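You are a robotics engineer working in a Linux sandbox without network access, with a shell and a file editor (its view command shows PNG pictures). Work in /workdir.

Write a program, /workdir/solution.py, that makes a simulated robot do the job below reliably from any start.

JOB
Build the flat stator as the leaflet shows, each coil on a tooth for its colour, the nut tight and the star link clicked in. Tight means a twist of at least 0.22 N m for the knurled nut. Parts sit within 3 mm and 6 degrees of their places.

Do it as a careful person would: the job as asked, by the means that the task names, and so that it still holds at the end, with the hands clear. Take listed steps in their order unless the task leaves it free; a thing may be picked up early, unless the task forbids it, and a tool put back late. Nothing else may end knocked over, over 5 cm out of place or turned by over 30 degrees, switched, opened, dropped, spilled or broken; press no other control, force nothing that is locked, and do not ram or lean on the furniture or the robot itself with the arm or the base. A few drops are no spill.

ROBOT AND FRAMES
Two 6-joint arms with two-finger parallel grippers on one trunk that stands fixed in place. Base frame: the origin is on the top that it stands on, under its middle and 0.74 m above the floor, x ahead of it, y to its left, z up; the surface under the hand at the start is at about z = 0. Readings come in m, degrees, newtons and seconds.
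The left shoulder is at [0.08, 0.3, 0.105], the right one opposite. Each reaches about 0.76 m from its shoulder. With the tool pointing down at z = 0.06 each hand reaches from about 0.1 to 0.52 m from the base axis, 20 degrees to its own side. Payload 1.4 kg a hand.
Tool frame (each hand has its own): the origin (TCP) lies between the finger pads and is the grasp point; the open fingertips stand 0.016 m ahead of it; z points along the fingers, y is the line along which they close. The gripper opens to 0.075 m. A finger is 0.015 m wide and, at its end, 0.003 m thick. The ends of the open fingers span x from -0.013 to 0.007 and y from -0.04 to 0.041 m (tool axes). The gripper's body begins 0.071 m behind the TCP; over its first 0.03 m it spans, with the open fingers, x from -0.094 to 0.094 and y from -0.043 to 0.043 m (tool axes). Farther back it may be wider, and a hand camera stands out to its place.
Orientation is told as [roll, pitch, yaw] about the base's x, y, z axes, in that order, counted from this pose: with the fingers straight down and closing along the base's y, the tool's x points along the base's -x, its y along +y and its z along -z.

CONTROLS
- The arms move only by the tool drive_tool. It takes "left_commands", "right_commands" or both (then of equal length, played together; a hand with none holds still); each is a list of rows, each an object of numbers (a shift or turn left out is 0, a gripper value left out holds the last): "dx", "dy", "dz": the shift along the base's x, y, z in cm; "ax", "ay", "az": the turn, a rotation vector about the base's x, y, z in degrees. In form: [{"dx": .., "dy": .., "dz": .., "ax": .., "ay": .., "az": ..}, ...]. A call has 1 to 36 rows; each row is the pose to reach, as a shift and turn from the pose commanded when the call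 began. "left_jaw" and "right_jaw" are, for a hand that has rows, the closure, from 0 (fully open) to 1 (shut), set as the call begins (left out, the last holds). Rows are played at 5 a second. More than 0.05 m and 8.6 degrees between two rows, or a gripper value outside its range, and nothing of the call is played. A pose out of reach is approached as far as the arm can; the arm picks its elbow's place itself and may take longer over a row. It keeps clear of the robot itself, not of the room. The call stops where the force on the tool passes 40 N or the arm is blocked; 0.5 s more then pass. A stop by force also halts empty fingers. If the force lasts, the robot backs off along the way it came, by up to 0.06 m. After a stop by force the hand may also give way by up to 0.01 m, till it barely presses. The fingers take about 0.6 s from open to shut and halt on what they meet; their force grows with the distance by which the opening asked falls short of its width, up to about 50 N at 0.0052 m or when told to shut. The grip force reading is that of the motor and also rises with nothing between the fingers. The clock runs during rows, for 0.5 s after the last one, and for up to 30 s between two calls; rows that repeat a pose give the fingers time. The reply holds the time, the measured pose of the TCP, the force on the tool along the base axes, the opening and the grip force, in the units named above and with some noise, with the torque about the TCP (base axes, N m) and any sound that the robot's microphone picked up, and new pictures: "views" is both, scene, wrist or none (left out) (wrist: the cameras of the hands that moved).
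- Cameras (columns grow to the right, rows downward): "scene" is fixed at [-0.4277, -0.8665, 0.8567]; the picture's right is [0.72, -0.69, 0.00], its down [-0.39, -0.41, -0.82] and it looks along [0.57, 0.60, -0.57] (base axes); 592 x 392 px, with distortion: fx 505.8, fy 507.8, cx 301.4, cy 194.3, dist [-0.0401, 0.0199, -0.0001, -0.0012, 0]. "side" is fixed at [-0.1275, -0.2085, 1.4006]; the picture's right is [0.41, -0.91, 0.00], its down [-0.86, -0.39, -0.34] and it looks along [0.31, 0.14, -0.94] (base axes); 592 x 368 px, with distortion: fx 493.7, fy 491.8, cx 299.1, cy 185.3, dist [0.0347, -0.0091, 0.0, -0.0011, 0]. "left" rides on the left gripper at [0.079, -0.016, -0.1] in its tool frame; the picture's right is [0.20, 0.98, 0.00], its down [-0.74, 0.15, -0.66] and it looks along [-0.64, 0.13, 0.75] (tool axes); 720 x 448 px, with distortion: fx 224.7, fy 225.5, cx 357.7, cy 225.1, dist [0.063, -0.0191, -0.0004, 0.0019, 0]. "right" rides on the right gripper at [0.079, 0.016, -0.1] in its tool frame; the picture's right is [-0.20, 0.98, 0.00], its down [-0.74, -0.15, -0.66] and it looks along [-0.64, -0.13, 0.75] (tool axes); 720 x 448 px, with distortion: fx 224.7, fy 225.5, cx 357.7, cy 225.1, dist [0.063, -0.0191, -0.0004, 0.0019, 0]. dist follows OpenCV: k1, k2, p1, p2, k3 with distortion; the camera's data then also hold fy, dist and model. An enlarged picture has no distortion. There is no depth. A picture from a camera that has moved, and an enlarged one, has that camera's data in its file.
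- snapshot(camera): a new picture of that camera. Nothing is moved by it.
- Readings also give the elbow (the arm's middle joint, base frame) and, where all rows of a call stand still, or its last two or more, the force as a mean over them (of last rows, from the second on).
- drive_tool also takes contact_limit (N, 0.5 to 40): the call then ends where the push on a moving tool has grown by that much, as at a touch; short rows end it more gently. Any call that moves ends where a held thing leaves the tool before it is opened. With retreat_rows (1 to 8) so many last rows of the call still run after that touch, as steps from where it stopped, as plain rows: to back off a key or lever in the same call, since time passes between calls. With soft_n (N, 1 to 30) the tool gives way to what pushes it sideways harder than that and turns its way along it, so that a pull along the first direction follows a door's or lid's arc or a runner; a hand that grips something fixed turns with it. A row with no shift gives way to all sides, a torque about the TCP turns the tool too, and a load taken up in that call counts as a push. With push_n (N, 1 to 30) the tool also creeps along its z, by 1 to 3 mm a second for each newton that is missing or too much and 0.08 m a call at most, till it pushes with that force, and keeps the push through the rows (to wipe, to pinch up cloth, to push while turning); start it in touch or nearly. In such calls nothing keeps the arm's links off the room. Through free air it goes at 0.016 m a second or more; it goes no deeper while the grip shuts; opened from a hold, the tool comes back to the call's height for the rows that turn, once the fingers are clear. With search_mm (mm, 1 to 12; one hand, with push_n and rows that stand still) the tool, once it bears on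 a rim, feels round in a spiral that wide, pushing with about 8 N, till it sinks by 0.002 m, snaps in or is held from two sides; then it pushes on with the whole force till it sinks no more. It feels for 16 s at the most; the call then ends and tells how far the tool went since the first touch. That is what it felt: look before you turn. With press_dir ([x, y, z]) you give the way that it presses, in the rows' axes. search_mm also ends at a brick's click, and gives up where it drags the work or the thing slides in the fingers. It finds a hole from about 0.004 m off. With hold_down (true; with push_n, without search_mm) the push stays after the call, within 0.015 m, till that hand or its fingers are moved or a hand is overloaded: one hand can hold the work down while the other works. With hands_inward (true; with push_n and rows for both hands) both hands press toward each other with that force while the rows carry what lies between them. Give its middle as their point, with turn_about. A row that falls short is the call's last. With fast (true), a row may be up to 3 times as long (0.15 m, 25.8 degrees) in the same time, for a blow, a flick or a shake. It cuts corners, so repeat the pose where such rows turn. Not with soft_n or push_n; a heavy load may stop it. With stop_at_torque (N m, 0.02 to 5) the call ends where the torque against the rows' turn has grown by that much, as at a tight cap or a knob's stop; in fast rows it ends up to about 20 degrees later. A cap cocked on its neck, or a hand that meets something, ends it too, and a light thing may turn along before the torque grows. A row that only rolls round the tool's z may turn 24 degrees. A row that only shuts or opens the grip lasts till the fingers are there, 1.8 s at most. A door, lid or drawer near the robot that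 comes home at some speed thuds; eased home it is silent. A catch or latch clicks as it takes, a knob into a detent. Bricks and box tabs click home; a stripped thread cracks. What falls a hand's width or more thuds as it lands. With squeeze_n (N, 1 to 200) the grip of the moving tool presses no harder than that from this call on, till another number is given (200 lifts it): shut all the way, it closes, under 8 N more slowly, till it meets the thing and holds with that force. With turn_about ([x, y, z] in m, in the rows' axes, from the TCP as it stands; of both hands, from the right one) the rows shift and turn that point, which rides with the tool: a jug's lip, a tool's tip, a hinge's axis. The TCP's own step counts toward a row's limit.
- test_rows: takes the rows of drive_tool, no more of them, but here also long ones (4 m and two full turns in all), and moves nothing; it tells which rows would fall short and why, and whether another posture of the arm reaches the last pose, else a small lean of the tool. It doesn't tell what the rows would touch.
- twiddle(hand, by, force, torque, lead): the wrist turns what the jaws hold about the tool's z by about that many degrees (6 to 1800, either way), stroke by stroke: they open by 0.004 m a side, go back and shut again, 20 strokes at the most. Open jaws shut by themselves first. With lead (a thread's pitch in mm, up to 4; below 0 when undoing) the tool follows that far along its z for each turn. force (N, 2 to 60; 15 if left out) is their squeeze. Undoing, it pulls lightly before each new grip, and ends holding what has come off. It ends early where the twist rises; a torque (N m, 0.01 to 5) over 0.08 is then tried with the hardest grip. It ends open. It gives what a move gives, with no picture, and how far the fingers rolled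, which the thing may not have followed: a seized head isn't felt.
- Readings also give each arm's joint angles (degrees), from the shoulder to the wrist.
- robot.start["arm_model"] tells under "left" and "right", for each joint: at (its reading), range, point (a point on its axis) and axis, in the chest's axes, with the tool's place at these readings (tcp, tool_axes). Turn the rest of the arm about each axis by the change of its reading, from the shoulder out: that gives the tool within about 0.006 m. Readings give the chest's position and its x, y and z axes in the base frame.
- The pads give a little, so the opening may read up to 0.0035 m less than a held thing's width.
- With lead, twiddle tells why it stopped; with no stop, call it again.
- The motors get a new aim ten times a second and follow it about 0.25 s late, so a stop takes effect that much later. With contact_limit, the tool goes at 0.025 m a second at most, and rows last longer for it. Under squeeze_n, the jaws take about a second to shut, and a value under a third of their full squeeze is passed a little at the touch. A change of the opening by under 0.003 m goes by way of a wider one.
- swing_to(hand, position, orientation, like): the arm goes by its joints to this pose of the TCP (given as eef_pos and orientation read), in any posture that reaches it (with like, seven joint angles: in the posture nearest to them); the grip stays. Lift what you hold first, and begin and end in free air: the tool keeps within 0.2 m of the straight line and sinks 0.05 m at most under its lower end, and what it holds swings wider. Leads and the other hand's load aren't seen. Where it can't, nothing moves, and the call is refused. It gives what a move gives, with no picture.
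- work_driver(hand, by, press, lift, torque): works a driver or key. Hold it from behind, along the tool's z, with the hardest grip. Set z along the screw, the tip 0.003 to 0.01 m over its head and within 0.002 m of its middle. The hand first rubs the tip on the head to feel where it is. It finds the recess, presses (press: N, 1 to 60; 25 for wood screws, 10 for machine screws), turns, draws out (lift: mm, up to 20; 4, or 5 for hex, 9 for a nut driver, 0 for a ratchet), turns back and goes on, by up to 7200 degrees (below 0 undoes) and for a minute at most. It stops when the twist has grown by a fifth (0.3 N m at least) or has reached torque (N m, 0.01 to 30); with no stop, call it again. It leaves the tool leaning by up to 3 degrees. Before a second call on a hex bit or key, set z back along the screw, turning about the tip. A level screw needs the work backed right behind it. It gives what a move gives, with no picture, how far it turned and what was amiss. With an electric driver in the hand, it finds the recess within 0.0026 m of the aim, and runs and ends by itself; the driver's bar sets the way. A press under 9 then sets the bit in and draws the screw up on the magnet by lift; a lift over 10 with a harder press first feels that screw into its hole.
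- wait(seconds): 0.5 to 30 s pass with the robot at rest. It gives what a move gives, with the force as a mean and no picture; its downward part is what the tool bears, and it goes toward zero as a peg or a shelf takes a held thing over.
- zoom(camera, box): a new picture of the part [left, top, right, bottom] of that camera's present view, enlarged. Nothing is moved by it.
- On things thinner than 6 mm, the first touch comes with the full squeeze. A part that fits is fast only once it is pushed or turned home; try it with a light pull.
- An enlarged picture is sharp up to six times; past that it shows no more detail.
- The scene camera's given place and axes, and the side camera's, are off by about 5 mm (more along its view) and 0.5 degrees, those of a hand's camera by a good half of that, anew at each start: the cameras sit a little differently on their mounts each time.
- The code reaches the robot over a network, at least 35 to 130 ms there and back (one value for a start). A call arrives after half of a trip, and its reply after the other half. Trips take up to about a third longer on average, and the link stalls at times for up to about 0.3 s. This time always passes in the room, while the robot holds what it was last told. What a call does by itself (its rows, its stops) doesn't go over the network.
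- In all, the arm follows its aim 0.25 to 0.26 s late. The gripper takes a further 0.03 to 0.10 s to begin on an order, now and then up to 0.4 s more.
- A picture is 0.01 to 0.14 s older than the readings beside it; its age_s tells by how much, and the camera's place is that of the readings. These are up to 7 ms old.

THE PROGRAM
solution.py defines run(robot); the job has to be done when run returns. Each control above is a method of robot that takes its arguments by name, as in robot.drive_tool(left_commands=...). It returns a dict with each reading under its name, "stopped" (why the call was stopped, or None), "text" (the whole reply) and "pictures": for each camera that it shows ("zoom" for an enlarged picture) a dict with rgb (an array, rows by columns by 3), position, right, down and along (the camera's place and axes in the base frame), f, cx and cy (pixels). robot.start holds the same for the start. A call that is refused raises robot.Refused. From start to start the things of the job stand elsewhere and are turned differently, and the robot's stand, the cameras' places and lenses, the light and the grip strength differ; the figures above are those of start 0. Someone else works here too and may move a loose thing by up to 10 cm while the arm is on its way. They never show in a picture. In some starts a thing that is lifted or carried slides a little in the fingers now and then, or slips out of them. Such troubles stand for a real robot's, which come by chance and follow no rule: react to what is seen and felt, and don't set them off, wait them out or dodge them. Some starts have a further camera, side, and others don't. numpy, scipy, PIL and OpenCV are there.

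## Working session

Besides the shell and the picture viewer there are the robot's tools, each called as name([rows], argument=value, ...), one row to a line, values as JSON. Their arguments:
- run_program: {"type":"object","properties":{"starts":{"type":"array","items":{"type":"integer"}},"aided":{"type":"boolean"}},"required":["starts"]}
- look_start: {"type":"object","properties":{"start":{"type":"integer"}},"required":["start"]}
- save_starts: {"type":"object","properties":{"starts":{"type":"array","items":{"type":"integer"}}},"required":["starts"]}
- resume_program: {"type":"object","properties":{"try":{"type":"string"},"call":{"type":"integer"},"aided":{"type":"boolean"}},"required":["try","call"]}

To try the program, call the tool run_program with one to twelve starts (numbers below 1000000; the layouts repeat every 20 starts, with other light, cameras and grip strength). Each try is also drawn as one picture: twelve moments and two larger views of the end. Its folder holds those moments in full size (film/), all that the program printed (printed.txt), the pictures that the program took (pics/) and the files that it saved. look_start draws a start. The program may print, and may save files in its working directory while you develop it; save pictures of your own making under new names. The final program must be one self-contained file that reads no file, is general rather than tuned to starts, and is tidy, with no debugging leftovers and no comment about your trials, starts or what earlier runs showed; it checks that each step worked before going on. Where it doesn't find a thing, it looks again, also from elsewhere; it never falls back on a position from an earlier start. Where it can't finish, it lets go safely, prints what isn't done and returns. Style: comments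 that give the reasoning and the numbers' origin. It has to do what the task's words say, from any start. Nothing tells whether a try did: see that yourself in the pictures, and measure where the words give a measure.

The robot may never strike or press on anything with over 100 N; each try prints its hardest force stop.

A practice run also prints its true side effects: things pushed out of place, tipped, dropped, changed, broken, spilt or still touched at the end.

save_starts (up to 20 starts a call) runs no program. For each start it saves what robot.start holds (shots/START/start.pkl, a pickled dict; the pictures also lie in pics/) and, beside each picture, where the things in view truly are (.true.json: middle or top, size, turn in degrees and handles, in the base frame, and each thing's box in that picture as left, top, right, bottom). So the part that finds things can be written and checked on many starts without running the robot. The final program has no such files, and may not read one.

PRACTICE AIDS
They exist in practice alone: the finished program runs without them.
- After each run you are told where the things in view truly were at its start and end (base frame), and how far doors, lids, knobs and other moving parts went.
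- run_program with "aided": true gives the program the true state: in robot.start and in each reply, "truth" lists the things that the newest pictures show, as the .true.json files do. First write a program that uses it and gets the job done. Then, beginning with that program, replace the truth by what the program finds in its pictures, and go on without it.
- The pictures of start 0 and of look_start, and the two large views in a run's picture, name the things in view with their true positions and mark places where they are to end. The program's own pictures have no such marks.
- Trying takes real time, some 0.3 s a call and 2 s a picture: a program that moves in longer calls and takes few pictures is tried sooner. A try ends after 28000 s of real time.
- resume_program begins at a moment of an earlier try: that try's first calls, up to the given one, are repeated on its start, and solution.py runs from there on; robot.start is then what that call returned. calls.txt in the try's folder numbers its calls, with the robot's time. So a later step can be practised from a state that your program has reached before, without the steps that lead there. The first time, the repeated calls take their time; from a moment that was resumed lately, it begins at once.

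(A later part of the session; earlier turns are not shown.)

```bash
cd /workdir; ls; wc -l src/*.py; cat src/f_arm.py
```

```text
__pycache__
dev
exp
pics
runs
shots
solution.py
src
start0
   86 src/a_geom.py
   88 src/b_kin.py
  270 src/c_shapes.py
  153 src/d_vision.py
  111 src/e_room.py
  117 src/f_arm.py
  296 src/g_plan.py
  294 src/h_eyes.py
   90 src/i_survey.py
  204 src/j_work.py
  117 src/k_nut.py
   99 src/l_job.py
 1925 total


# ------------------------------------------------------------------ an arm

OPEN = 0.075
EMPTY = 0.002       # shut jaws that read less than this hold nothing


class Setback(Exception):
    """A step did not work. The job looks again and goes on from what it finds."""


class Arm:
    """Works in true poses: the joints' offsets, once measured, stand between these and the robot's."""

    def __init__(self, robot, side):
        self.robot, self.side = robot, side
        self.offsets, self.mount = np.zeros(6), camera_mount(side)
        self.load, self.held = None, None       # the part in the fingers, and its pose in the tool's frame
        self.sounds, self.shut = "", False
        self.note(robot.start)
        self.command = self.reading

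    def note(self, reply):
        own = {key.split("_", 1)[1]: value for key, value in reply.items() if key.startswith(self.side + "_")}
        turn = Rotation.from_euler("xyz", own["orientation"], degrees=True).as_matrix()
        self.reading = pose(own["eef_pos"], turn @ TOOL_DOWN)
        self.angles = joints_of(self.side, own["joint angles"])
        self.width, self.force, self.torque = own["width"], np.array(own["force"]), np.array(own["ft_torque"])
        self.sounds += str(reply.get("heard") or "")

    @property
    def joints(self):
        return self.angles + self.offsets

    @property
    def tool(self):
        # The pose is read more finely than the angles, so these only give the correction.
        return self.reading @ inv(forward(self.side, self.angles)) @ forward(self.side, self.joints)

    @property
    def aim(self):
        """Where the tool would be if nothing held it back."""
        return self.command @ inv(self.reading) @ self.tool

    @property
    def camera(self):
        return self.tool @ self.mount

    def posture(self, tool, spare=0.0):
        """True joint angles for a pose, if every joint has this much of its range to spare."""
        joints = inverse(self.side, tool)
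        return joints if self.room(joints) > spare else None

    def room(self, joints):
        return -math.inf if joints is None else min(joint_room(joints), joint_room(joints - self.offsets))

    def balls(self):
        balls = hand_balls(self.side, round(self.width / MM))
        return balls if self.load is None else np.vstack([balls, rolled(self.held, self.load.kind.balls)])

    def rows(self, orders, unwind=False):
        steps = [gap(self.command, order) * np.repeat([100, 1 / DEG], 3) for order in orders]
        for last, step in zip(steps, steps[1:]):
            if unwind and norm(step[3:] - last[3:]) > 180:      # count on past half a turn
                step[3:] *= 1 - 360 / norm(step[3:])
        return {self.side + "_commands": [dict(zip(("dx", "dy", "dz", "ax", "ay", "az"), step.tolist())) for step in steps]}

    def may_pass(self, stops):
        """The robot keeps away from its own body by rules of its own, so it is asked."""
        way = joint_steps(self.side, stops, 0.03, 8 * DEG)[:0:-1]
        orders = [forward(self.side, joints - self.offsets) for joints in way[::len(way) // 36 + 1][::-1]]
        return "fall short" not in self.robot.test_rows(**self.rows(orders, unwind=True))["text"]

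    def play(self, orders, width=None, **options):
        """Drive through poses as the robot counts them. False if it stopped on the way."""
        if width is not None:
            options[self.side + "_jaw"], self.shut = float(np.clip(1 - width / OPEN, 0, 1)), width == 0
        for first in range(0, len(orders), 36):
            some = orders[first:first + 36]
            reply = self.robot.drive_tool(**self.rows(some), **options)
            self.note(reply)
            stopped = reply["stopped"] or "out of reach" in reply["text"] or "now the measured" in reply["text"]
            self.command = self.reading if stopped else some[-1]
            if self.load is not None and self.width < EMPTY:
                raise Setback(f"the {self.load.kind.name} has slipped out of the fingers")
            if stopped:
                return False
        return True

    def travel(self, stops):
        """Through free air by the joints. Each stop's row is doubled, or the lagging arm would cut the corner."""
        way = []
        for leg in zip(stops, stops[1:]):
            way += joint_steps(self.side, leg, 0.03, 8 * DEG)[1:] + [leg[1]]
        if not self.play([forward(self.side, joints - self.offsets) for joints in way]):
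            raise Setback(f"the {self.side} arm was stopped on its way")

    def follow(self, path, width=None, **options):
        """Along true poses, one a row."""
        way = [self.posture(tool) for tool in path]
        if any(joints is None for joints in way):
            raise Setback(f"the {self.side} arm does not reach that far")
        return self.play([forward(self.side, joints - self.offsets) for joints in way], width, **options)

    def glide(self, goal, pace=0.008, width=None, **options):
        """In a straight line, `pace` metres a row."""
        start = self.aim
        step = gap(start, goal)
        count = int(max(norm(step[:3]) / pace, norm(step[3:]) / (6 * DEG))) + 1
        return self.follow([moved(start, step * (i + 1) / count) for i in range(count)], width, **options)

    def rise(self, height, pace=0.008, **options):
        return self.glide(raised(self.aim, height), pace, **options)

    def jaws(self, width, **options):
        self.play([self.command], width, **options)
```

```bash
cd /workdir; cat src/j_work.py
```

```text
# ---------------------------------------------------------------- handling

SQUEEZE = 30        # N
TOUCH = 18          # N; the joints' friction alone shows as up to 15 N
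Seat = collections.namedtuple("Seat", "pose entry")     # in the core's frame; how high over it the part first engages


def make_seats():
    """Where the leaflet puts things: red on the tooth by the socket, then yellow and blue anticlockwise."""
    seats = {colour: [Seat(flat(0, 0, 0, tooth_angle(tooth)) @ flat(0.05, 0, 0.014), 0.0233) for tooth in range(i, 9, 3)]
             for i, colour in enumerate(("red", "yellow", "blue"))}
    seats["disc"] = [Seat(flat(0, 0, 0.034, yaw * DEG), 0.0245) for yaw in range(0, 360, 20)]
    seats["nut"] = [Seat(flat(0, 0, 0.049, yaw * DEG), 0.0095) for yaw in range(0, 360, 20)]
    seats["link"] = [Seat(flat(-0.0911, 0, 0.0206), 0.0067)]
    return seats


SEATS = make_seats()


class Handler:
    """Picks parts up and puts them down, guided by what the hand's camera sees."""

    def __init__(self, bench, eyes):
        self.bench, self.eyes = bench, eyes

    def approach(self, part, arm, grip):
        """Bring the open hand over a part. False if there is no way there and down that the robot allows."""
        def allowed(stops):
            down = arm.posture(part.pose @ grip.tool)
            return down is not None and arm.may_pass(stops + [down])

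        self.bench.park(self.bench.other(arm))
        if abs(arm.width - grip.width - JAW_PLAY) > 0.0015:
            arm.jaws(grip.width + JAW_PLAY)
        above = arm.posture(hovering(part.pose, grip))
        stops = None if above is None else self.bench.route(arm, above)
        if stops is None or not allowed(stops):
            return False
        arm.travel(stops)
        doubt = spread(7, 4, 1.5, 6) if tilt_of(part.pose) == 0 else spread(7, 7, 5, 5)
        for _ in range(3):
            seen = self.eyes.see_part(arm, part, part.pose, doubt)
            if seen is None:
                self.bench.lose(part)
                raise Setback(f"the {part.kind.name} is not where it was")
            trace("pick", part.kind.name, arm.side, grip.pitch, grip.cost, mmdeg(gap(part.pose, seen)))
            part.pose = level(self.turned_like(part, seen, part.pose))
            miss = gap(arm.tool, hovering(part.pose, grip))
            if norm(miss[:2]) < 0.0025 and norm(miss[3:]) < 3 * DEG:
                break
            arm.glide(hovering(part.pose, grip))
            doubt = np.minimum(doubt, spread(2, 3, 3, 3))
        return allowed([arm.joints])

    def pick(self, part, arm, grip):
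        if not arm.glide(part.pose @ grip.tool, contact_limit=TOUCH):
            raise Setback(f"the fingers can't get down to the {part.kind.name}")
        trace(" down", mmdeg(gap(part.pose @ grip.tool, arm.tool)), arm.force)
        arm.jaws(0, squeeze_n=SQUEEZE)
        trace(" shut", arm.width / MM, arm.force)
        if abs(arm.width - grip.width + 0.001) > 0.003:
            raise Setback(f"the fingers missed the {part.kind.name}")
        arm.load, arm.held = part, grip.held
        if not arm.rise(LIFT, contact_limit=TOUCH):
            self.let_go(arm)
            raise Setback(f"the {part.kind.name} is caught on something")
        if grip.square:
            self.see_load(arm)
        trace(" held", arm.width / MM, mmdeg(gap(grip.held, arm.held)))

    @staticmethod
    def turned_like(part, frame, model):
        """A round part has no turn of its own, so it is given the one that suits."""
        return frame @ flat(0, 0, 0, yaw_of(inv(frame) @ model)) if part.kind.round else frame

    def see_load(self, arm):
        """Measure how the part sits in the fingers; it may have slid."""
        part, guess = arm.load, arm.tool @ arm.held
        for doubt in (spread(1.6, 1.6, 4, 4), spread(5, 5, 12, 6)):
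            seen = self.eyes.see_part(arm, part, guess, doubt) if arm.width > EMPTY else None
            if seen is not None:
                if norm(gap(guess, seen)[:3]) > 0.0025: trace(" SLID", mmdeg(gap(arm.held, inv(arm.tool) @ seen)))
                arm.held = inv(arm.tool) @ self.turned_like(part, seen, guess)
                return
        raise Setback(f"the {part.kind.name} has slipped")

    def see_core(self, arm):
        for doubt in (spread(3, 3, 0.5, 0.5), spread(7, 7, 1.5, 1.5)):
            core = self.eyes.see_core(arm, doubt)
            if core is not None:
                return core
        raise Setback("the core can't be made out")

    def off_seat(self, arm, seat):
        """The seat as the arm sees it now, and how the held part lies from it."""
        core = self.see_core(arm)
        self.see_load(arm)
        held = arm.tool @ arm.held
        goal = self.turned_like(arm.load, core @ seat.pose, held)
        return goal, own_gap(goal, held)

    def line_up(self, arm, seat, height):
        """Bring the held part to this height over its seat, and return the seat's pose.

        Each move ends some 0.7 mm off at random, so small errors are only partly made good.
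        """
        for attempt in range(14):
            goal, off = self.off_seat(arm, seat)
            trace(" line", mmdeg(off), arm.force)
            if (norm(off[:2]) < 0.0008 + 0.0001 * attempt and abs(off[2] - height) < 0.002
                    and norm(off[3:]) < 1.5 * DEG):
                return goal
            tool = raised(goal, height) @ inv(arm.held)
            miss = gap(arm.tool, tool)
            arm.glide(tool if norm(miss[:3]) > 0.004 else moved(arm.aim, 0.6 * miss), 0.004, contact_limit=TOUCH)
        raise Setback(f"the {arm.load.kind.name} won't line up")

    def let_go(self, arm, play=0.006):
        arm.load.pose = arm.tool @ arm.held
        arm.jaws(arm.width + play)
        arm.load = None

    def set_down(self, arm, spot):
        part = arm.load
        self.bench.reach(arm, raised(spot, LIFT) @ inv(arm.held))
        with contextlib.suppress(Setback):
            self.see_load(arm)
        arm.glide(raised(spot, 0.005) @ inv(arm.held), contact_limit=TOUCH)
        arm.glide(raised(spot, -0.002) @ inv(arm.held), 0.002, contact_limit=TOUCH)
        trace(" set", tilt_of(spot) / DEG, mmdeg(gap(spot, arm.tool @ arm.held)), arm.force)
        self.let_go(arm, JAW_PLAY)
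        if tilt_of(spot) > 15 * DEG:        # it leans on a finger, and sinks flat as that is drawn back
            arm.glide(arm.aim @ flat(0, 0, -0.025))
        part.pose = level(part.pose, 50 * DEG)
        self.draw_up(arm)

    def enter(self, arm, seat):
        """Start the held part 7 mm on to its seat. If it catches on the edge, it is lifted and aimed anew."""
        self.bench.reach(arm, raised(self.bench.core @ seat.pose, seat.entry + 0.012) @ inv(arm.held))
        for _ in range(6):
            goal = self.line_up(arm, seat, seat.entry + 0.003)
            self.lower(arm, goal, seat.entry - 0.007)
            trace(" enter", mmdeg(own_gap(goal, arm.tool @ arm.held)), arm.force)
            if gap(goal, arm.tool @ arm.held)[2] < seat.entry - 0.0035:
                return goal
            arm.rise(0.011)
        raise Setback(f"the {arm.load.kind.name} won't go on")

    @staticmethod
    def lower(arm, goal, height, pace=0.0015, **options):
        """Aim the held part at this height over a pose. For each millimetre that it stays short, it is pushed with 3 N."""
        arm.rise(height - gap(goal, arm.aim @ arm.held)[2], pace, **options)

    def slip_on(self, arm, seat):
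        part, goal = arm.load, self.enter(arm, seat)
        self.lower(arm, goal, -0.0015, 0.004, contact_limit=TOUCH)
        trace(" home", mmdeg(own_gap(goal, arm.tool @ arm.held)), arm.force)
        self.let_go(arm)
        arm.rise(0.036, 0.006)
        goal = self.see_core(arm) @ seat.pose
        seen = self.eyes.see_part(arm, part, goal, spread(0.5, 2, 2, 2))
        off = None if seen is None else own_gap(goal, seen)
        trace(" seated", None if off is None else mmdeg(off))
        if off is None or norm(off[:3]) > 0.0025 or norm(off[3:5]) > 4 * DEG:
            raise Setback(f"the {part.kind.name} does not sit")
        self.eyes.calibrate()
        self.bench.build_in(part, seat)

    def click_in(self, arm, seat):
        """Push with 15 N. It is in if it was heard to click, or else if it holds against a pull."""
        arm.sounds = ""
        part, goal = arm.load, self.enter(arm, seat)
        self.lower(arm, goal, -0.006)
        trace(" push", mmdeg(own_gap(goal, arm.tool @ arm.held)), arm.force, arm.sounds)
        if "snap" not in arm.sounds and "click" not in arm.sounds:
            if arm.rise(0.018, 0.002, contact_limit=TOUCH + 8):
                raise Setback(f"the {part.kind.name} did not click in")
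            self.lower(arm, goal, -0.006)
        arm.glide(raised(arm.tool, -0.001))
        self.let_go(arm)
        self.bench.build_in(part, seat)
        self.draw_up(arm)

    def draw_up(self, arm):
        """Straight up, till the hand and its load are over anything that may lie there."""
        safe = CORE.stud_top * MM + 0.004 if self.bench.on_core(arm.tool[:3, 3]) else LIFT + 0.004
        short = safe - carry(arm.tool, arm.balls()[:, :3])[:, 2].min()
        if short > 0.004 and arm.posture(raised(arm.aim, short)) is not None:
            arm.rise(short, contact_limit=TOUCH)

    def free_hand(self, arm):
        """After a setback: draw up from wherever the hand is, and put down what it still holds."""
        if arm.load is not None and arm.width < EMPTY:
            arm.load.pose = arm.tool @ arm.held
            self.bench.lose(arm.load)
            arm.load = None
        if arm.load is None and arm.shut:
            arm.jaws(arm.width + 0.008)
        self.draw_up(arm)
        if arm.load is not None:
            self.set_down(arm, self.bench.resting_place(arm))
```

```bash
cd /workdir; cat src/k_nut.py src/l_job.py
```

```text
# ----------------------------------------------------------------- the nut

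THREAD = 0.00175        # the stud is an M12
TIGHT = 0.42            # N m beyond the wrist's friction; about twice what is asked, as the reading is rough
NUT_SEAT, NUT_GRIP = SEATS["nut"][0], KINDS["nut"].seat_grips[0]


class NutTurner:
    """Runs the nut down stroke by stroke.

    The wrist's last joint lies 44 mm beside the fingers, so a plain roll would
    wobble with that joint's offset. These strokes go round the stud as it is seen.
    """

    def __init__(self, bench, eyes, handler):
        self.bench, self.eyes, self.handler = bench, eyes, handler
        self.nut = None

    def stroke(self, arm, height=NUT_SEAT.entry, through=None):
        """The yaws between which this arm can turn the nut farthest, clockwise; if given, by way of one yaw."""
        centre, space = (self.bench.core @ NUT_SEAT.pose)[:3, 3] + UP * height, self.bench.space(arm, self.nut, parked=True)
        outward, hand = centre - ARM_FOOT[arm.side], hand_balls(arm.side, round((NUT_GRIP.width + JAW_PLAY) / MM))

        def clear(yaw):
            joints = arm.posture(flat(*centre, yaw) @ NUT_GRIP.tool, 2 * DEG)
            return joints is not None and space.clearance(joints, hand) > 0

        yaws = math.atan2(outward[1], outward[0]) - np.radians(np.arange(-115, 116, 5))
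        runs = [list(run) for free, run in itertools.groupby(yaws, clear) if free]
        best = max(runs, key=lambda run: (through is not None and run[-1] < through < run[0], len(run)), default=[0.0])
        return best[0], best[-1]

    def able_arms(self):
        lengths = {arm: np.subtract(*self.stroke(arm)) for arm in self.bench.arms}
        return [arm for arm in lengths if lengths[arm] >= 0.7 * max(lengths.values())]

    @staticmethod
    def yaw_near(arm, stroke):
        middle = np.mean(stroke)
        return middle + wrap(yaw_of(arm.tool @ NUT_GRIP.held) - middle)

    @staticmethod
    def turn(arm, centre, angle, pace=8, lead=THREAD, **options):
        """Clockwise round an upright axis, `pace` degrees a row, going down with the thread."""
        axis, start = flat(*centre), arm.aim
        angles = np.linspace(0, angle, int(abs(angle) / (pace * DEG)) + 2)[1:]
        return arm.follow([axis @ flat(0, 0, -lead * a / (2 * math.pi), -a) @ inv(axis) @ start for a in angles], **options)

    def start(self, arm):
        """Set the held nut on the stud, and turn it into the thread under a light push before letting go."""
        handler, stroke = self.handler, self.stroke(arm)
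        arm.held = handler.turned_like(arm.load, arm.held, NUT_GRIP.held)
        above = raised(flat(*(self.bench.core @ NUT_SEAT.pose)[:3, 3], stroke[0]), NUT_SEAT.entry + 0.012)
        self.bench.reach(arm, above @ inv(arm.held))
        goal = handler.line_up(arm, NUT_SEAT, NUT_SEAT.entry + 0.003)
        handler.lower(arm, goal, NUT_SEAT.entry - 0.0025)
        if not self.turn(arm, goal[:3, 3], self.yaw_near(arm, stroke) - stroke[1], stop_at_torque=0.3):
            self.turn(arm, goal[:3, 3], self.yaw_near(arm, stroke) - stroke[0])
            raise Setback("the nut jams at the start of the thread")
        _, off = handler.off_seat(arm, NUT_SEAT)
        trace(" started", mmdeg(off), arm.force)
        if norm(off[:2]) > 0.002 or off[2] > NUT_SEAT.entry + 0.001:
            raise Setback("the nut has missed the thread")
        self.nut = arm.load
        handler.let_go(arm, JAW_PLAY)
        self.nut.seat = NUT_SEAT._replace(pose=raised(NUT_SEAT.pose, off[2]))

    def see_nut(self, arm):
        """The middle of the nut's underside, and how far it still has to go."""
        nut, core = self.nut, self.handler.see_core(arm)
        seen = self.eyes.see_part(arm, nut, core @ nut.seat.pose, spread(0.6, 3, 1, 1))
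        if seen is None:
            raise Setback("the nut can't be made out")
        nut.seat = nut.seat._replace(pose=flat(0, 0, (inv(core) @ seen)[2, 3]))
        nut.pose = core @ nut.seat.pose
        return nut.pose[:3, 3], nut.seat.pose[2, 3] - NUT_SEAT.pose[2, 3]

    def tighten(self):
        arm = min(self.able_arms(), key=lambda arm: norm(gap(arm.tool, self.nut.pose)[:3]))
        stroke, centre = self.stroke(arm), self.nut.pose[:3, 3]
        if norm((arm.tool @ NUT_GRIP.held)[:3, 3] - centre) > 0.01:
            arm.jaws(NUT_GRIP.width + JAW_PLAY)
            self.bench.reach(arm, raised(flat(*centre, stroke[0]), 0.016) @ NUT_GRIP.tool)
            centre, _ = self.see_nut(arm)
            arm.glide(flat(*centre, stroke[0]) @ NUT_GRIP.tool, contact_limit=TOUCH)
        for _ in range(int(9 * 2 * math.pi / max(stroke[0] - stroke[1], 1.0))):     # it needs a good five turns
            self.turn(arm, centre, self.yaw_near(arm, stroke) - stroke[0], lead=0)
            friction = abs(arm.torque[2])
            centre, left = self.see_nut(arm)
            arm.glide(flat(*centre, stroke[0]) @ NUT_GRIP.tool)
            # Within its last turn it is gripped hard and turned slowly, since a stop takes effect 0.25 s late.
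            nearly = left < THREAD
            arm.jaws(0, squeeze_n=200 if nearly else 20)
            free = self.turn(arm, centre, stroke[0] - stroke[1], 3 if nearly else 8, stop_at_torque=0.2)
            trace(" stroke", left / MM, free, (stroke[0] - self.yaw_near(arm, stroke)) / DEG, friction, arm.torque[2], arm.width / MM)
            tight = not free and left < 0.003 and self.pull_tight(arm, centre, friction)
            arm.jaws(NUT_GRIP.width + JAW_PLAY)
            if tight:
                self.turn(arm, centre, self.yaw_near(arm, stroke) - stroke[0], lead=0)      # the wrist can rise best from here
                arm.rise(0.025)
                return
            stroke = self.stroke(arm, left, np.mean(stroke))
        raise Setback("the nut won't come tight")

    def pull_tight(self, arm, centre, friction):
        """The wrist winds up by 0.15 N m a degree, so the twist is raised in steps of one degree."""
        arm.jaws(0, squeeze_n=200)
        for _ in range(15):
            if arm.room(arm.joints) < 3 * DEG:
                break
            self.turn(arm, centre, 1 * DEG)
            trace("  twist", arm.torque[2], mmdeg(gap(arm.tool, arm.aim))[5])
            if arm.torque[2] > TIGHT + friction:
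                return True
        return False


# ------------------------------------------------------------------ the job

class Job:
    def __init__(self, robot):
        self.setbacks = (Setback, robot.Refused)
        self.bench = Bench([Arm(robot, "left"), Arm(robot, "right")])
        self.eyes = Eyes(robot, self.bench)
        self.survey, self.handler = Survey(self.bench, self.eyes), Handler(self.bench, self.eyes)
        self.turner = NutTurner(self.bench, self.eyes, self.handler)

    def recover(self):
        for arm in self.bench.arms:
            self.handler.free_hand(arm)
        while self.bench.missing:
            self.survey.search(self.bench.missing.pop())

    def persist(self, step):
        """Do a step; after a setback, put things straight and begin it anew."""
        for attempt in range(8):
            try:
                if attempt and self.bench.core is not None:
                    self.recover()
                step()
                return True
            except self.setbacks as setback:
                trace("SETBACK", setback)
                print(f"Setback: {setback}.")
        return False

    def fetch(self, name, arms):
        """Take up a part of this kind in a grip that suits a free seat, if need be by setting it down in between."""
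        bench, kind = self.bench, KINDS[name]
        if kind in bench.lacking():
            self.survey.sweep(lambda: kind not in bench.lacking())
        seats = [seat for seat in SEATS[name] if all(part.seat is not seat for part in bench.parts)]
        for _ in range(5):
            loose = [part for part in bench.parts if part.kind is kind and not part.seat]
            in_the_way = [part for part in loose if bench.on_core(part.pose[:3, 3])]
            move, part = self.approach(in_the_way or loose, seats, arms)
            part.tried.append(move)
            self.handler.pick(part, move.arm, move.grip)
            part.barred.clear()
            if move.seat:
                return move
            self.handler.set_down(move.arm, move.spot)
            part.tried.pop()
        raise Setback(f"no grip on the {kind.name} suits its place")

    def approach(self, parts, seats, arms):
        """Take a hand to the part that is easiest to bring to one of the seats."""
        moves = {part: self.bench.plan(part, seats, arms) for part in parts}
        while any(moves.values()):
            part = min(filter(moves.get, parts), key=lambda part: moves[part].cost)
            if self.handler.approach(part, moves[part].arm, moves[part].grip):
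                return moves[part], part
            trace("NOTE barred", part.pose[:2, 3] / MM, moves[part].arm.side, moves[part].cost)
            part.barred.append(moves[part])
            moves[part] = self.bench.plan(part, seats, arms)
        raise Setback("the next part is out of sight or out of reach")

    def build_in(self, name):
        if name == "nut":
            self.turner.start(self.fetch(name, self.turner.able_arms()).arm)
            return
        move = self.fetch(name, self.bench.arms)
        if name == "link":
            self.handler.click_in(move.arm, move.seat)
        else:
            self.handler.slip_on(move.arm, move.seat)

    def look_round(self):
        self.survey.find_core()
        self.survey.sweep(lambda: not self.bench.lacking() and self.bench.leaflet is not None)

    def steps(self):
        yield "finding the parts", self.look_round
        for name in ORDER:
            yield "the " + KINDS[name].name, functools.partial(self.build_in, name)
            if name == "nut":
                yield "tightening the nut", self.turner.tighten

    def hands_away(self):
        for arm in self.bench.arms:
            self.handler.free_hand(arm)
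        for arm in self.bench.arms:
            self.bench.park(arm)


def run(robot):
    job = Job(robot)
    steps = list(job.steps())
    while steps and job.persist(steps[0][1]):
        steps.pop(0)
        trace_state(job)
    if job.bench.core is not None:
        job.persist(job.hands_away)
    print("Not done: " + ", ".join(name for name, _ in steps) + "." if steps else "The stator is built.")
```

```bash
cd /workdir; cat src/g_plan.py
```

```text
# ------------------------------------------------------- parts and planning

LIFT = 0.034        # clears every loose thing: the gloves, the highest, stand 26 mm
JAW_PLAY = 0.012    # the jaws open this much wider than the part when they go down round it
PAD = np.array([-3.0, 0, 12.0]) * MM        # middle of the part of the finger that grips, in the tool's frame


def grips_for(base, width, pitches, leans=(0,), twists=(0,), cost=0, within=30):
    """Ways to hold a part. The fingers come down on the frame `base` and close along its y, on this width (mm).

    A pitch turns the hand about its closing line, so the pads stay flat on the
    part. A lean or twist turns that line; the part then squares itself in the
    fingers, which only does for fetching it from an awkward place.
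    The grips are for a part that stands `within` so many degrees of upright.
    """
    def tool(*angles):
        rot = Rotation.from_euler("yxz", angles, degrees=True).as_matrix() @ TOOL_DOWN
        tips = finger_points(width * MM, FINGER[:2])
        higher_tip = max(((tips * [1, s, 1]) @ rot[2]).min() for s in (1, -1))
        return base @ pose([*-(rot @ PAD)[:2], -higher_tip], rot)

    return [SimpleNamespace(tool=tool(pitch, lean, twist), held=inv(tool(pitch, 0, 0)), width=width * MM,
                            pitch=pitch, square=not (lean or twist or cost), within=within * DEG,
                            cost=cost + (pitch / 20) ** 2 + abs(lean) / 2 + abs(twist) / 4)
            for pitch, lean, twist in itertools.product(pitches, leans, twists)]


def spare_grips(middle, widths):
    """Grips from all sides, for a part that has fallen or is hemmed in. Widths along x, y and z; 0 where it slopes."""
    turns = [(turn, widths[abs(turn[:, 1]).argmax()]) for turn in Rotation.create_group("O").as_matrix()]
    return [grip for turn, width in turns if width for grip in
            grips_for(pose(UP * middle * MM, turn), width, range(-45, 46, 15), (0, -10, 10), (0, -12, 12), 8, 180)]


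class Kind:
    """A kind of part. `tiers` are the (outline, top) of the prisms that enclose it, the widest first."""

    def __init__(self, name, shape, tints, tiers, grips, spares, seat_pitches):
        self.name, self.shape, self.tints, self.grips, self.spares = name, shape, tints, grips, spares
        self.seat_grips = [grip for grip in grips if grip.pitch in seat_pitches and grip.square]
        outline, self.height = tiers[0][0], tiers[-1][1] * MM
        self.round, self.radius = len(outline) > 4, np.linalg.norm(outline, axis=1).max() * MM
        self.corners = np.vstack([at_height(tier, z) for tier, top in tiers for z in (0, top)]) * MM
        self.bulk = [block(tier, 0, top, 1) for tier, top in tiers]
        foot = at_height(shrunk(outline, 2), 2)
        self.balls = np.vstack([beads(a, b, 2, math.ceil(norm(b - a) / 12) + 1)[1:]
                                for a, b in zip(foot, np.roll(foot, 1, axis=0))]) * MM


def make_kinds():
    kinds, pitches, leans = {}, (0, -10, 10, -20, 20, -30, 30, -38), (0, -10, 10)

    def all_round(tips, width):
        return [grip for yaw in range(0, 360, 20)
                for grip in grips_for(flat(0, 0, tips * MM, yaw * DEG), width, (0, -15, 15, -30))]

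    # A coil's only parallel sides are its two ends, so the fingers close along its x.
    # Where there is no room for that, they pinch one of its walls.
    length, wall = COIL.outer - COIL.inner, COIL.outer - COIL.hole_outer
    grips = [grip for yaw in (90, -90) for grip in grips_for(flat(0, 0, 0.011, yaw * DEG), length, pitches, leans)]
    spares = spare_grips(COIL.height / 2, (length, 0, COIL.height))
    for (x, y, yaw), about in itertools.product(((14.2, 0, 90), (-2.1, 13.5, 20), (-2.1, -13.5, -20)), (0, 180)):
        base = flat(x * MM, y * MM, 0.0125, (yaw + about) * DEG)
        grips += grips_for(base, wall, (-15, -30), leans, cost=8)
        spares += grips_for(base, wall, (-7, -22, -37), (0, -10, 10, -20, 20), (0, -12, 12), 10)
    tiers = [(trapezium(COIL.inner, COIL.outer, COIL.half_inner, COIL.half_outer), COIL.height)]
    for colour, tints in (("red", ["red"]), ("yellow", ["yellow", "nut"]), ("blue", ["blue"])):
        kinds[colour] = Kind(colour + " coil", coil_shape(colour), tints, tiers, grips, spares, (0, -10, -20))
    tiers = [(circle(DISC.radius, 16), DISC.thickness), (circle(DISC.hub, 8), DISC.height)]
    kinds["disc"] = Kind("clamp disc", disc_shape(), ["disc"], tiers, all_round(5, 2 * DISC.hub),
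                              spare_grips(7, (2 * DISC.hub, 2 * DISC.hub, 0)), (0, -15))
    kinds["nut"] = Kind("knurled nut", nut_shape(), ["yellow", "nut"], [(circle(NUT.radius, 12), NUT.height)],
                             all_round(3, 2 * NUT.radius), spare_grips(7, (2 * NUT.radius, 2 * NUT.radius, 0)), (0,))
    widths = (2 * LINK.half_x, 2 * LINK.half_y, 0)
    grips = [grip for quarter in range(4)
             for grip in grips_for(flat(0, 0, 0.011, quarter * 90 * DEG), widths[1 - quarter % 2], pitches, leans)]
    tiers = [(trapezium(-LINK.half_x, LINK.half_x, LINK.half_y, LINK.half_y), LINK.height)]
    kinds["link"] = Kind("star link", link_shape(), ["link"], tiers, grips, spare_grips(14, widths), (0,))
    return kinds


def hovering(frame, grip):
    """The open hand over a part, on a line that runs along the faces that it is to grip."""
    normal = frame[:3, :3] @ grip.held[1, :3]
    return pose(LIFT * (UP - normal * normal[2])) @ frame @ grip.tool


def resting(kind, held):
    """How a part stands when it is let go: as nearly upright as it gets with the hand leaning by 48 degrees."""
    fingers = held[2, :3]
    axis = np.cross(UP, fingers) + 1e-6 * held[1, :3]
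    rot = rot_of(axis / norm(axis) * max(0, math.pi - tilt_of(held) - 48 * DEG))
    return pose(-UP * (kind.corners @ rot[2]).min(), rot)


KINDS = make_kinds()
ORDER = ["red"] * 3 + ["yellow"] * 3 + ["blue"] * 3 + ["disc", "nut", "link"]       # the leaflet's steps
LEAFLET = SimpleNamespace(half=210, top=265, top_back=150, foot_back=193)       # an A3 sheet, 30 degrees from upright
BENCH = trapezium(-413, 387, 600, 600)      # from the stud; walls stand at its far and its left edge
FLOOR = np.array([[0, 0, 1.0, 0]])
MAST = lump(np.vstack([at_height(circle(36, 8), 80), at_height(circle(36, 8, (-120, 0)), 700)]) * MM)
FOOT_BULK = [block(circle(40, 12), 0, 100, 3), block(trapezium(-36, 36, 100, 100), 0, 47)]      # an arm's base and plate
ROBOT_BULK = [block(circle(52, 12), 0, 100, 8), MAST] + [
    planes for foot in ARM_FOOT.values() for planes in placed(FOOT_BULK, flat(*foot[:2]))]
CORE_BULK = [block(trapezium(CORE.plate_near, CORE.plate_far, CORE.plate_half, CORE.plate_half), 0, 7, 1),
             block(circle(79, 16), 0, CORE.rim_top, 1), *(block(tooth_outline(tooth), 0, 37, 1) for tooth in range(9)),
             block(trapezium(-55, 62, 77, 73), 0, CORE.rim_top),        # the four posts that hold the core
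             block(trapezium(-105, -75, 30, 30), 0, CORE.socket_top, 1), block(circle(7, 8), 0, CORE.stud_top, 1)]
WALLS = [np.array([[-1.0, 0, 0, (BENCH[2, 0] - 15) * MM]]), np.array([[0, -1.0, 0, (BENCH[2, 1] - 15) * MM]])]


def leaflet_bulk(half_mm, margin):
    side = [(0, 0), (LEAFLET.top_back, LEAFLET.top), (LEAFLET.foot_back, 0)]
    return lump(np.array([[x, y, z] for x, z in side for y in (-half_mm, half_mm)]) * MM) - [0, 0, 0, margin]


class Part:
    def __init__(self, kind, frame):
        self.kind, self.pose = kind, frame
        self.seat = None        # its place on the core, once it is built in
        self.tried, self.barred = [], []        # moves that ended in a setback, and those that the robot won't make


class Bench:
    """What is known of the bench, and the choice of arm, grip and way."""

    def __init__(self, arms):
        self.arms, self.parts = arms, []
        self.missing, self.fallen = [], []      # parts yet to be searched for, and the kinds that may lie anyhow
        self.core, self.leaflet = None, None

    def other(self, arm):
        return self.arms[1 - self.arms.index(arm)]

    def lose(self, part):
        self.parts.remove(part)
        self.missing.append(part)
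        self.fallen.append(part.kind)

    def build_in(self, part, seat):
        """Note a part as built in. The others go with the core, whose place is known better and better."""
        part.seat = seat
        for built in self.parts:
            if built.seat:
                built.pose = self.core @ built.seat.pose

    def lacking(self):
        """The kinds of which fewer are known than the stator needs."""
        return [kind for name, kind in KINDS.items() if sum(part.kind is kind for part in self.parts) < ORDER.count(name)]

    def on_core(self, point):
        x, y, _ = carry(inv(self.core), point) / MM
        return CORE.plate_near < x < CORE.plate_far and abs(y) < CORE.plate_half

    def lumps(self, without=None):
        lumps = list(ROBOT_BULK)
        if self.core is not None:
            lumps += placed(CORE_BULK + WALLS, self.core)
        if self.leaflet is not None:
            lumps += placed([leaflet_bulk(LEAFLET.half, 0.008)], self.leaflet)
        elif self.core is not None:     # until it is found, as near behind the core's plate as it could stand
            lumps += placed([leaflet_bulk(320, 0.0)], self.core @ flat(CORE.plate_far * MM + 0.01, 0))
        for part in self.parts:
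            if part is not without and all(arm.load is not part for arm in self.arms):
                lumps += placed(part.kind.bulk, part.pose)
        return lumps

    def space(self, arm, without=None, floor=-0.002, parked=False):
        other = self.other(arm)
        joints = self.parking(other) if parked else other.joints
        return Space(arm.side, self.lumps(without) + [FLOOR - [0, 0, 0, floor]],
                     np.vstack(arm_balls(other.side, joints, other.balls())))

    def parking(self, arm):
        """Drawn in and swung outward, as far as the wall lets it."""
        space = Space(arm.side, self.lumps(), np.array([[0, 0, 9.0, 0.01]]))
        for swing in (50, 35, 20, 5):
            joints = HUB + [math.copysign(swing * DEG, ARM_FOOT[arm.side][1]), 0, 0, 0, 0, 0]
            balls = np.vstack(arm_balls(arm.side, joints, arm.balls())[:2])
            if (space.distances(balls[:, :3]) - balls[:, 3]).min() > 0.04:
                break
        return joints

    def route(self, arm, joints):
        """A way through free air. It keeps above anything loose, which someone may have moved."""
        return self.space(arm, floor=0.026).route(arm.joints, joints, arm.balls())

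    def go(self, arm, joints):
        stops = self.route(arm, joints)
        if stops is None:
            raise Setback(f"no clear way for the {arm.side} arm")
        arm.travel(stops)

    def park(self, arm):
        joints = self.parking(arm)
        if abs(joints - arm.joints).max() > 5 * DEG:
            self.go(arm, joints)

    def reach(self, arm, tool):
        joints = arm.posture(tool)
        if joints is None:
            raise Setback(f"the {arm.side} arm does not reach that far")
        self.park(self.other(arm))
        self.go(arm, joints)

    @staticmethod
    def strain(arm, space, tool, width, lifts=(0, LIFT)):
        """How awkward it is to have the hand at these heights over a pose; infinite if it can't be done."""
        way = [inverse(arm.side, raised(tool, lift)) for lift in lifts] if tool[2, 2] < -0.5 else [None]
        room = min(arm.room(joints) for joints in way)
        if room < 3 * DEG:
            return math.inf
        clear = min(space.clearance(joints, hand_balls(arm.side, round((width + JAW_PLAY) / MM))) for joints in way)
        return math.inf if clear < 0 else 2 * max(0, 1 - room / (12 * DEG)) + 4 * max(0, 1 - clear / 0.006)

    def free_spots(self, part, arms):
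        """Places to set a part down between two grips, the handiest for these arms first."""
        spots = np.array([[x, y, 0.003] for x in np.arange(0.08, 0.5, 0.02) for y in np.arange(-0.4, 0.4, 0.02)])
        free = self.space(arms[0], part, floor=-1).distances(spots) - part.kind.radius
        ways = cdist(spots, [part.pose[:3, 3], self.core[:3, 3]]).sum(axis=1)
        spans = cdist(spots[:, :2], [ARM_FOOT[arm.side][:2] for arm in arms])
        costs = np.maximum(0, abs(spans - 0.32) - 0.08).sum(axis=1) + 0.1 * ways - 2 * np.minimum(free, 0.03)
        chosen = []
        for i in np.argsort(costs):
            if len(chosen) < 6 and free[i] > 0.008 and all(norm(spots[i] - spot) > 0.05 for spot in chosen):
                chosen.append(spots[i])
        return chosen

    def resting_place(self, arm):
        """Where to put the held part down, however it lies in the fingers."""
        space, rest = self.space(arm, parked=True), resting(arm.load.kind, arm.held)
        spots = [flat(spot[0], spot[1], 0, yaw * DEG) @ rest
                 for spot in self.free_spots(arm.load, [arm]) for yaw in range(0, 360, 30)]
        self.park(self.other(arm))
        for spot in sorted(spots, key=lambda spot: self.strain(arm, space, spot @ inv(arm.held), arm.width))[:10]:
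            above = arm.posture(raised(spot, LIFT) @ inv(arm.held))
            if above is not None and self.route(arm, above):
                return spot
        raise Setback("there is no room on the bench")

    def plan(self, part, seats, seating_arms):
        """The next move for a part: straight to one of its seats, or to a free spot for a better grip."""
        return (self.plan_with(part.kind.grips, part, seats, seating_arms)
                or self.plan_with(part.kind.spares, part, seats, seating_arms))

    def plan_with(self, grips, part, seats, seating_arms):
        grips = [grip for grip in grips if tilt_of(part.pose) <= grip.within]
        spaces = {arm: self.space(arm, part, parked=True) for arm in self.arms}

        def taking(arm, grip, frame):
            return grip.cost + self.strain(arm, spaces[arm], frame @ grip.tool, grip.width)

        def seating(arm, grip, seat):
            # The hand's balls are too coarse for the last 15 mm, where the fingers dip in between the parts.
            tool = self.core @ seat.pose @ grip.tool
            return grip.cost + self.strain(arm, spaces[arm], tool, grip.width, (0.015, seat.entry + 0.012))

        def set_down(pick, frame):
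            spot = frame @ resting(part.kind, pick.grip.held)
            strain = self.strain(pick.arm, spaces[pick.arm], spot @ inv(pick.grip.held), pick.grip.width)
            return pick._replace(cost=pick.cost + strain + REGRIP_COST, spot=spot)

        def mistrust(arm, grip):
            tried, barred = (sum(move.arm is arm and move.grip is grip for move in moves)
                             for moves in (part.tried, part.barred))
            return math.inf if barred else 2 * tried ** 2 + (tilt_of(resting(part.kind, grip.held)) / (7 * DEG)) ** 2

        def possible(moves):
            return sorted((move for move in moves if move.cost < math.inf), key=lambda move: move.cost)

        picks = possible(Move(taking(arm, grip, part.pose), arm, grip, None, None) for arm in self.arms for grip in grips)
        picks = possible(pick._replace(cost=pick.cost + mistrust(pick.arm, pick.grip)) for pick in picks)
        puts = possible(Move(seating(arm, grip, seat), arm, grip, seat, None)
                        for arm in seating_arms for grip in part.kind.seat_grips for seat in seats)
        moves = possible(put._replace(cost=pick.cost + put.cost) for pick in picks for put in puts
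                         if pick.arm is put.arm and pick.grip is put.grip)[:1]
        for first, second in itertools.product(self.arms, seating_arms):
            firsts = [pick for pick in picks if pick.arm is first][:8]
            seconds = list({id(put.grip): put for put in puts[::-1] if put.arm is second}.values())
            if not firsts or not seconds:
                continue
            least = firsts[0].cost + min(put.cost for put in seconds) + REGRIP_COST
            for spot, yaw in itertools.product(self.free_spots(part, (first, second)), range(0, 360, 30)):
                if moves and moves[0].cost <= least + 0.5:
                    break
                frame = flat(spot[0], spot[1], 0, yaw * DEG)
                for down in possible(set_down(pick, frame) for pick in firsts)[:1]:
                    rest = min(put.cost + taking(second, put.grip, frame) for put in seconds)
                    moves = possible(moves + [down._replace(cost=down.cost + rest)])[:1]
        return moves[0] if moves else None


Move = collections.namedtuple("Move", "cost arm grip seat spot")
REGRIP_COST = 6     # as much as pitching the hand by 35 degrees at both ends of a move
```

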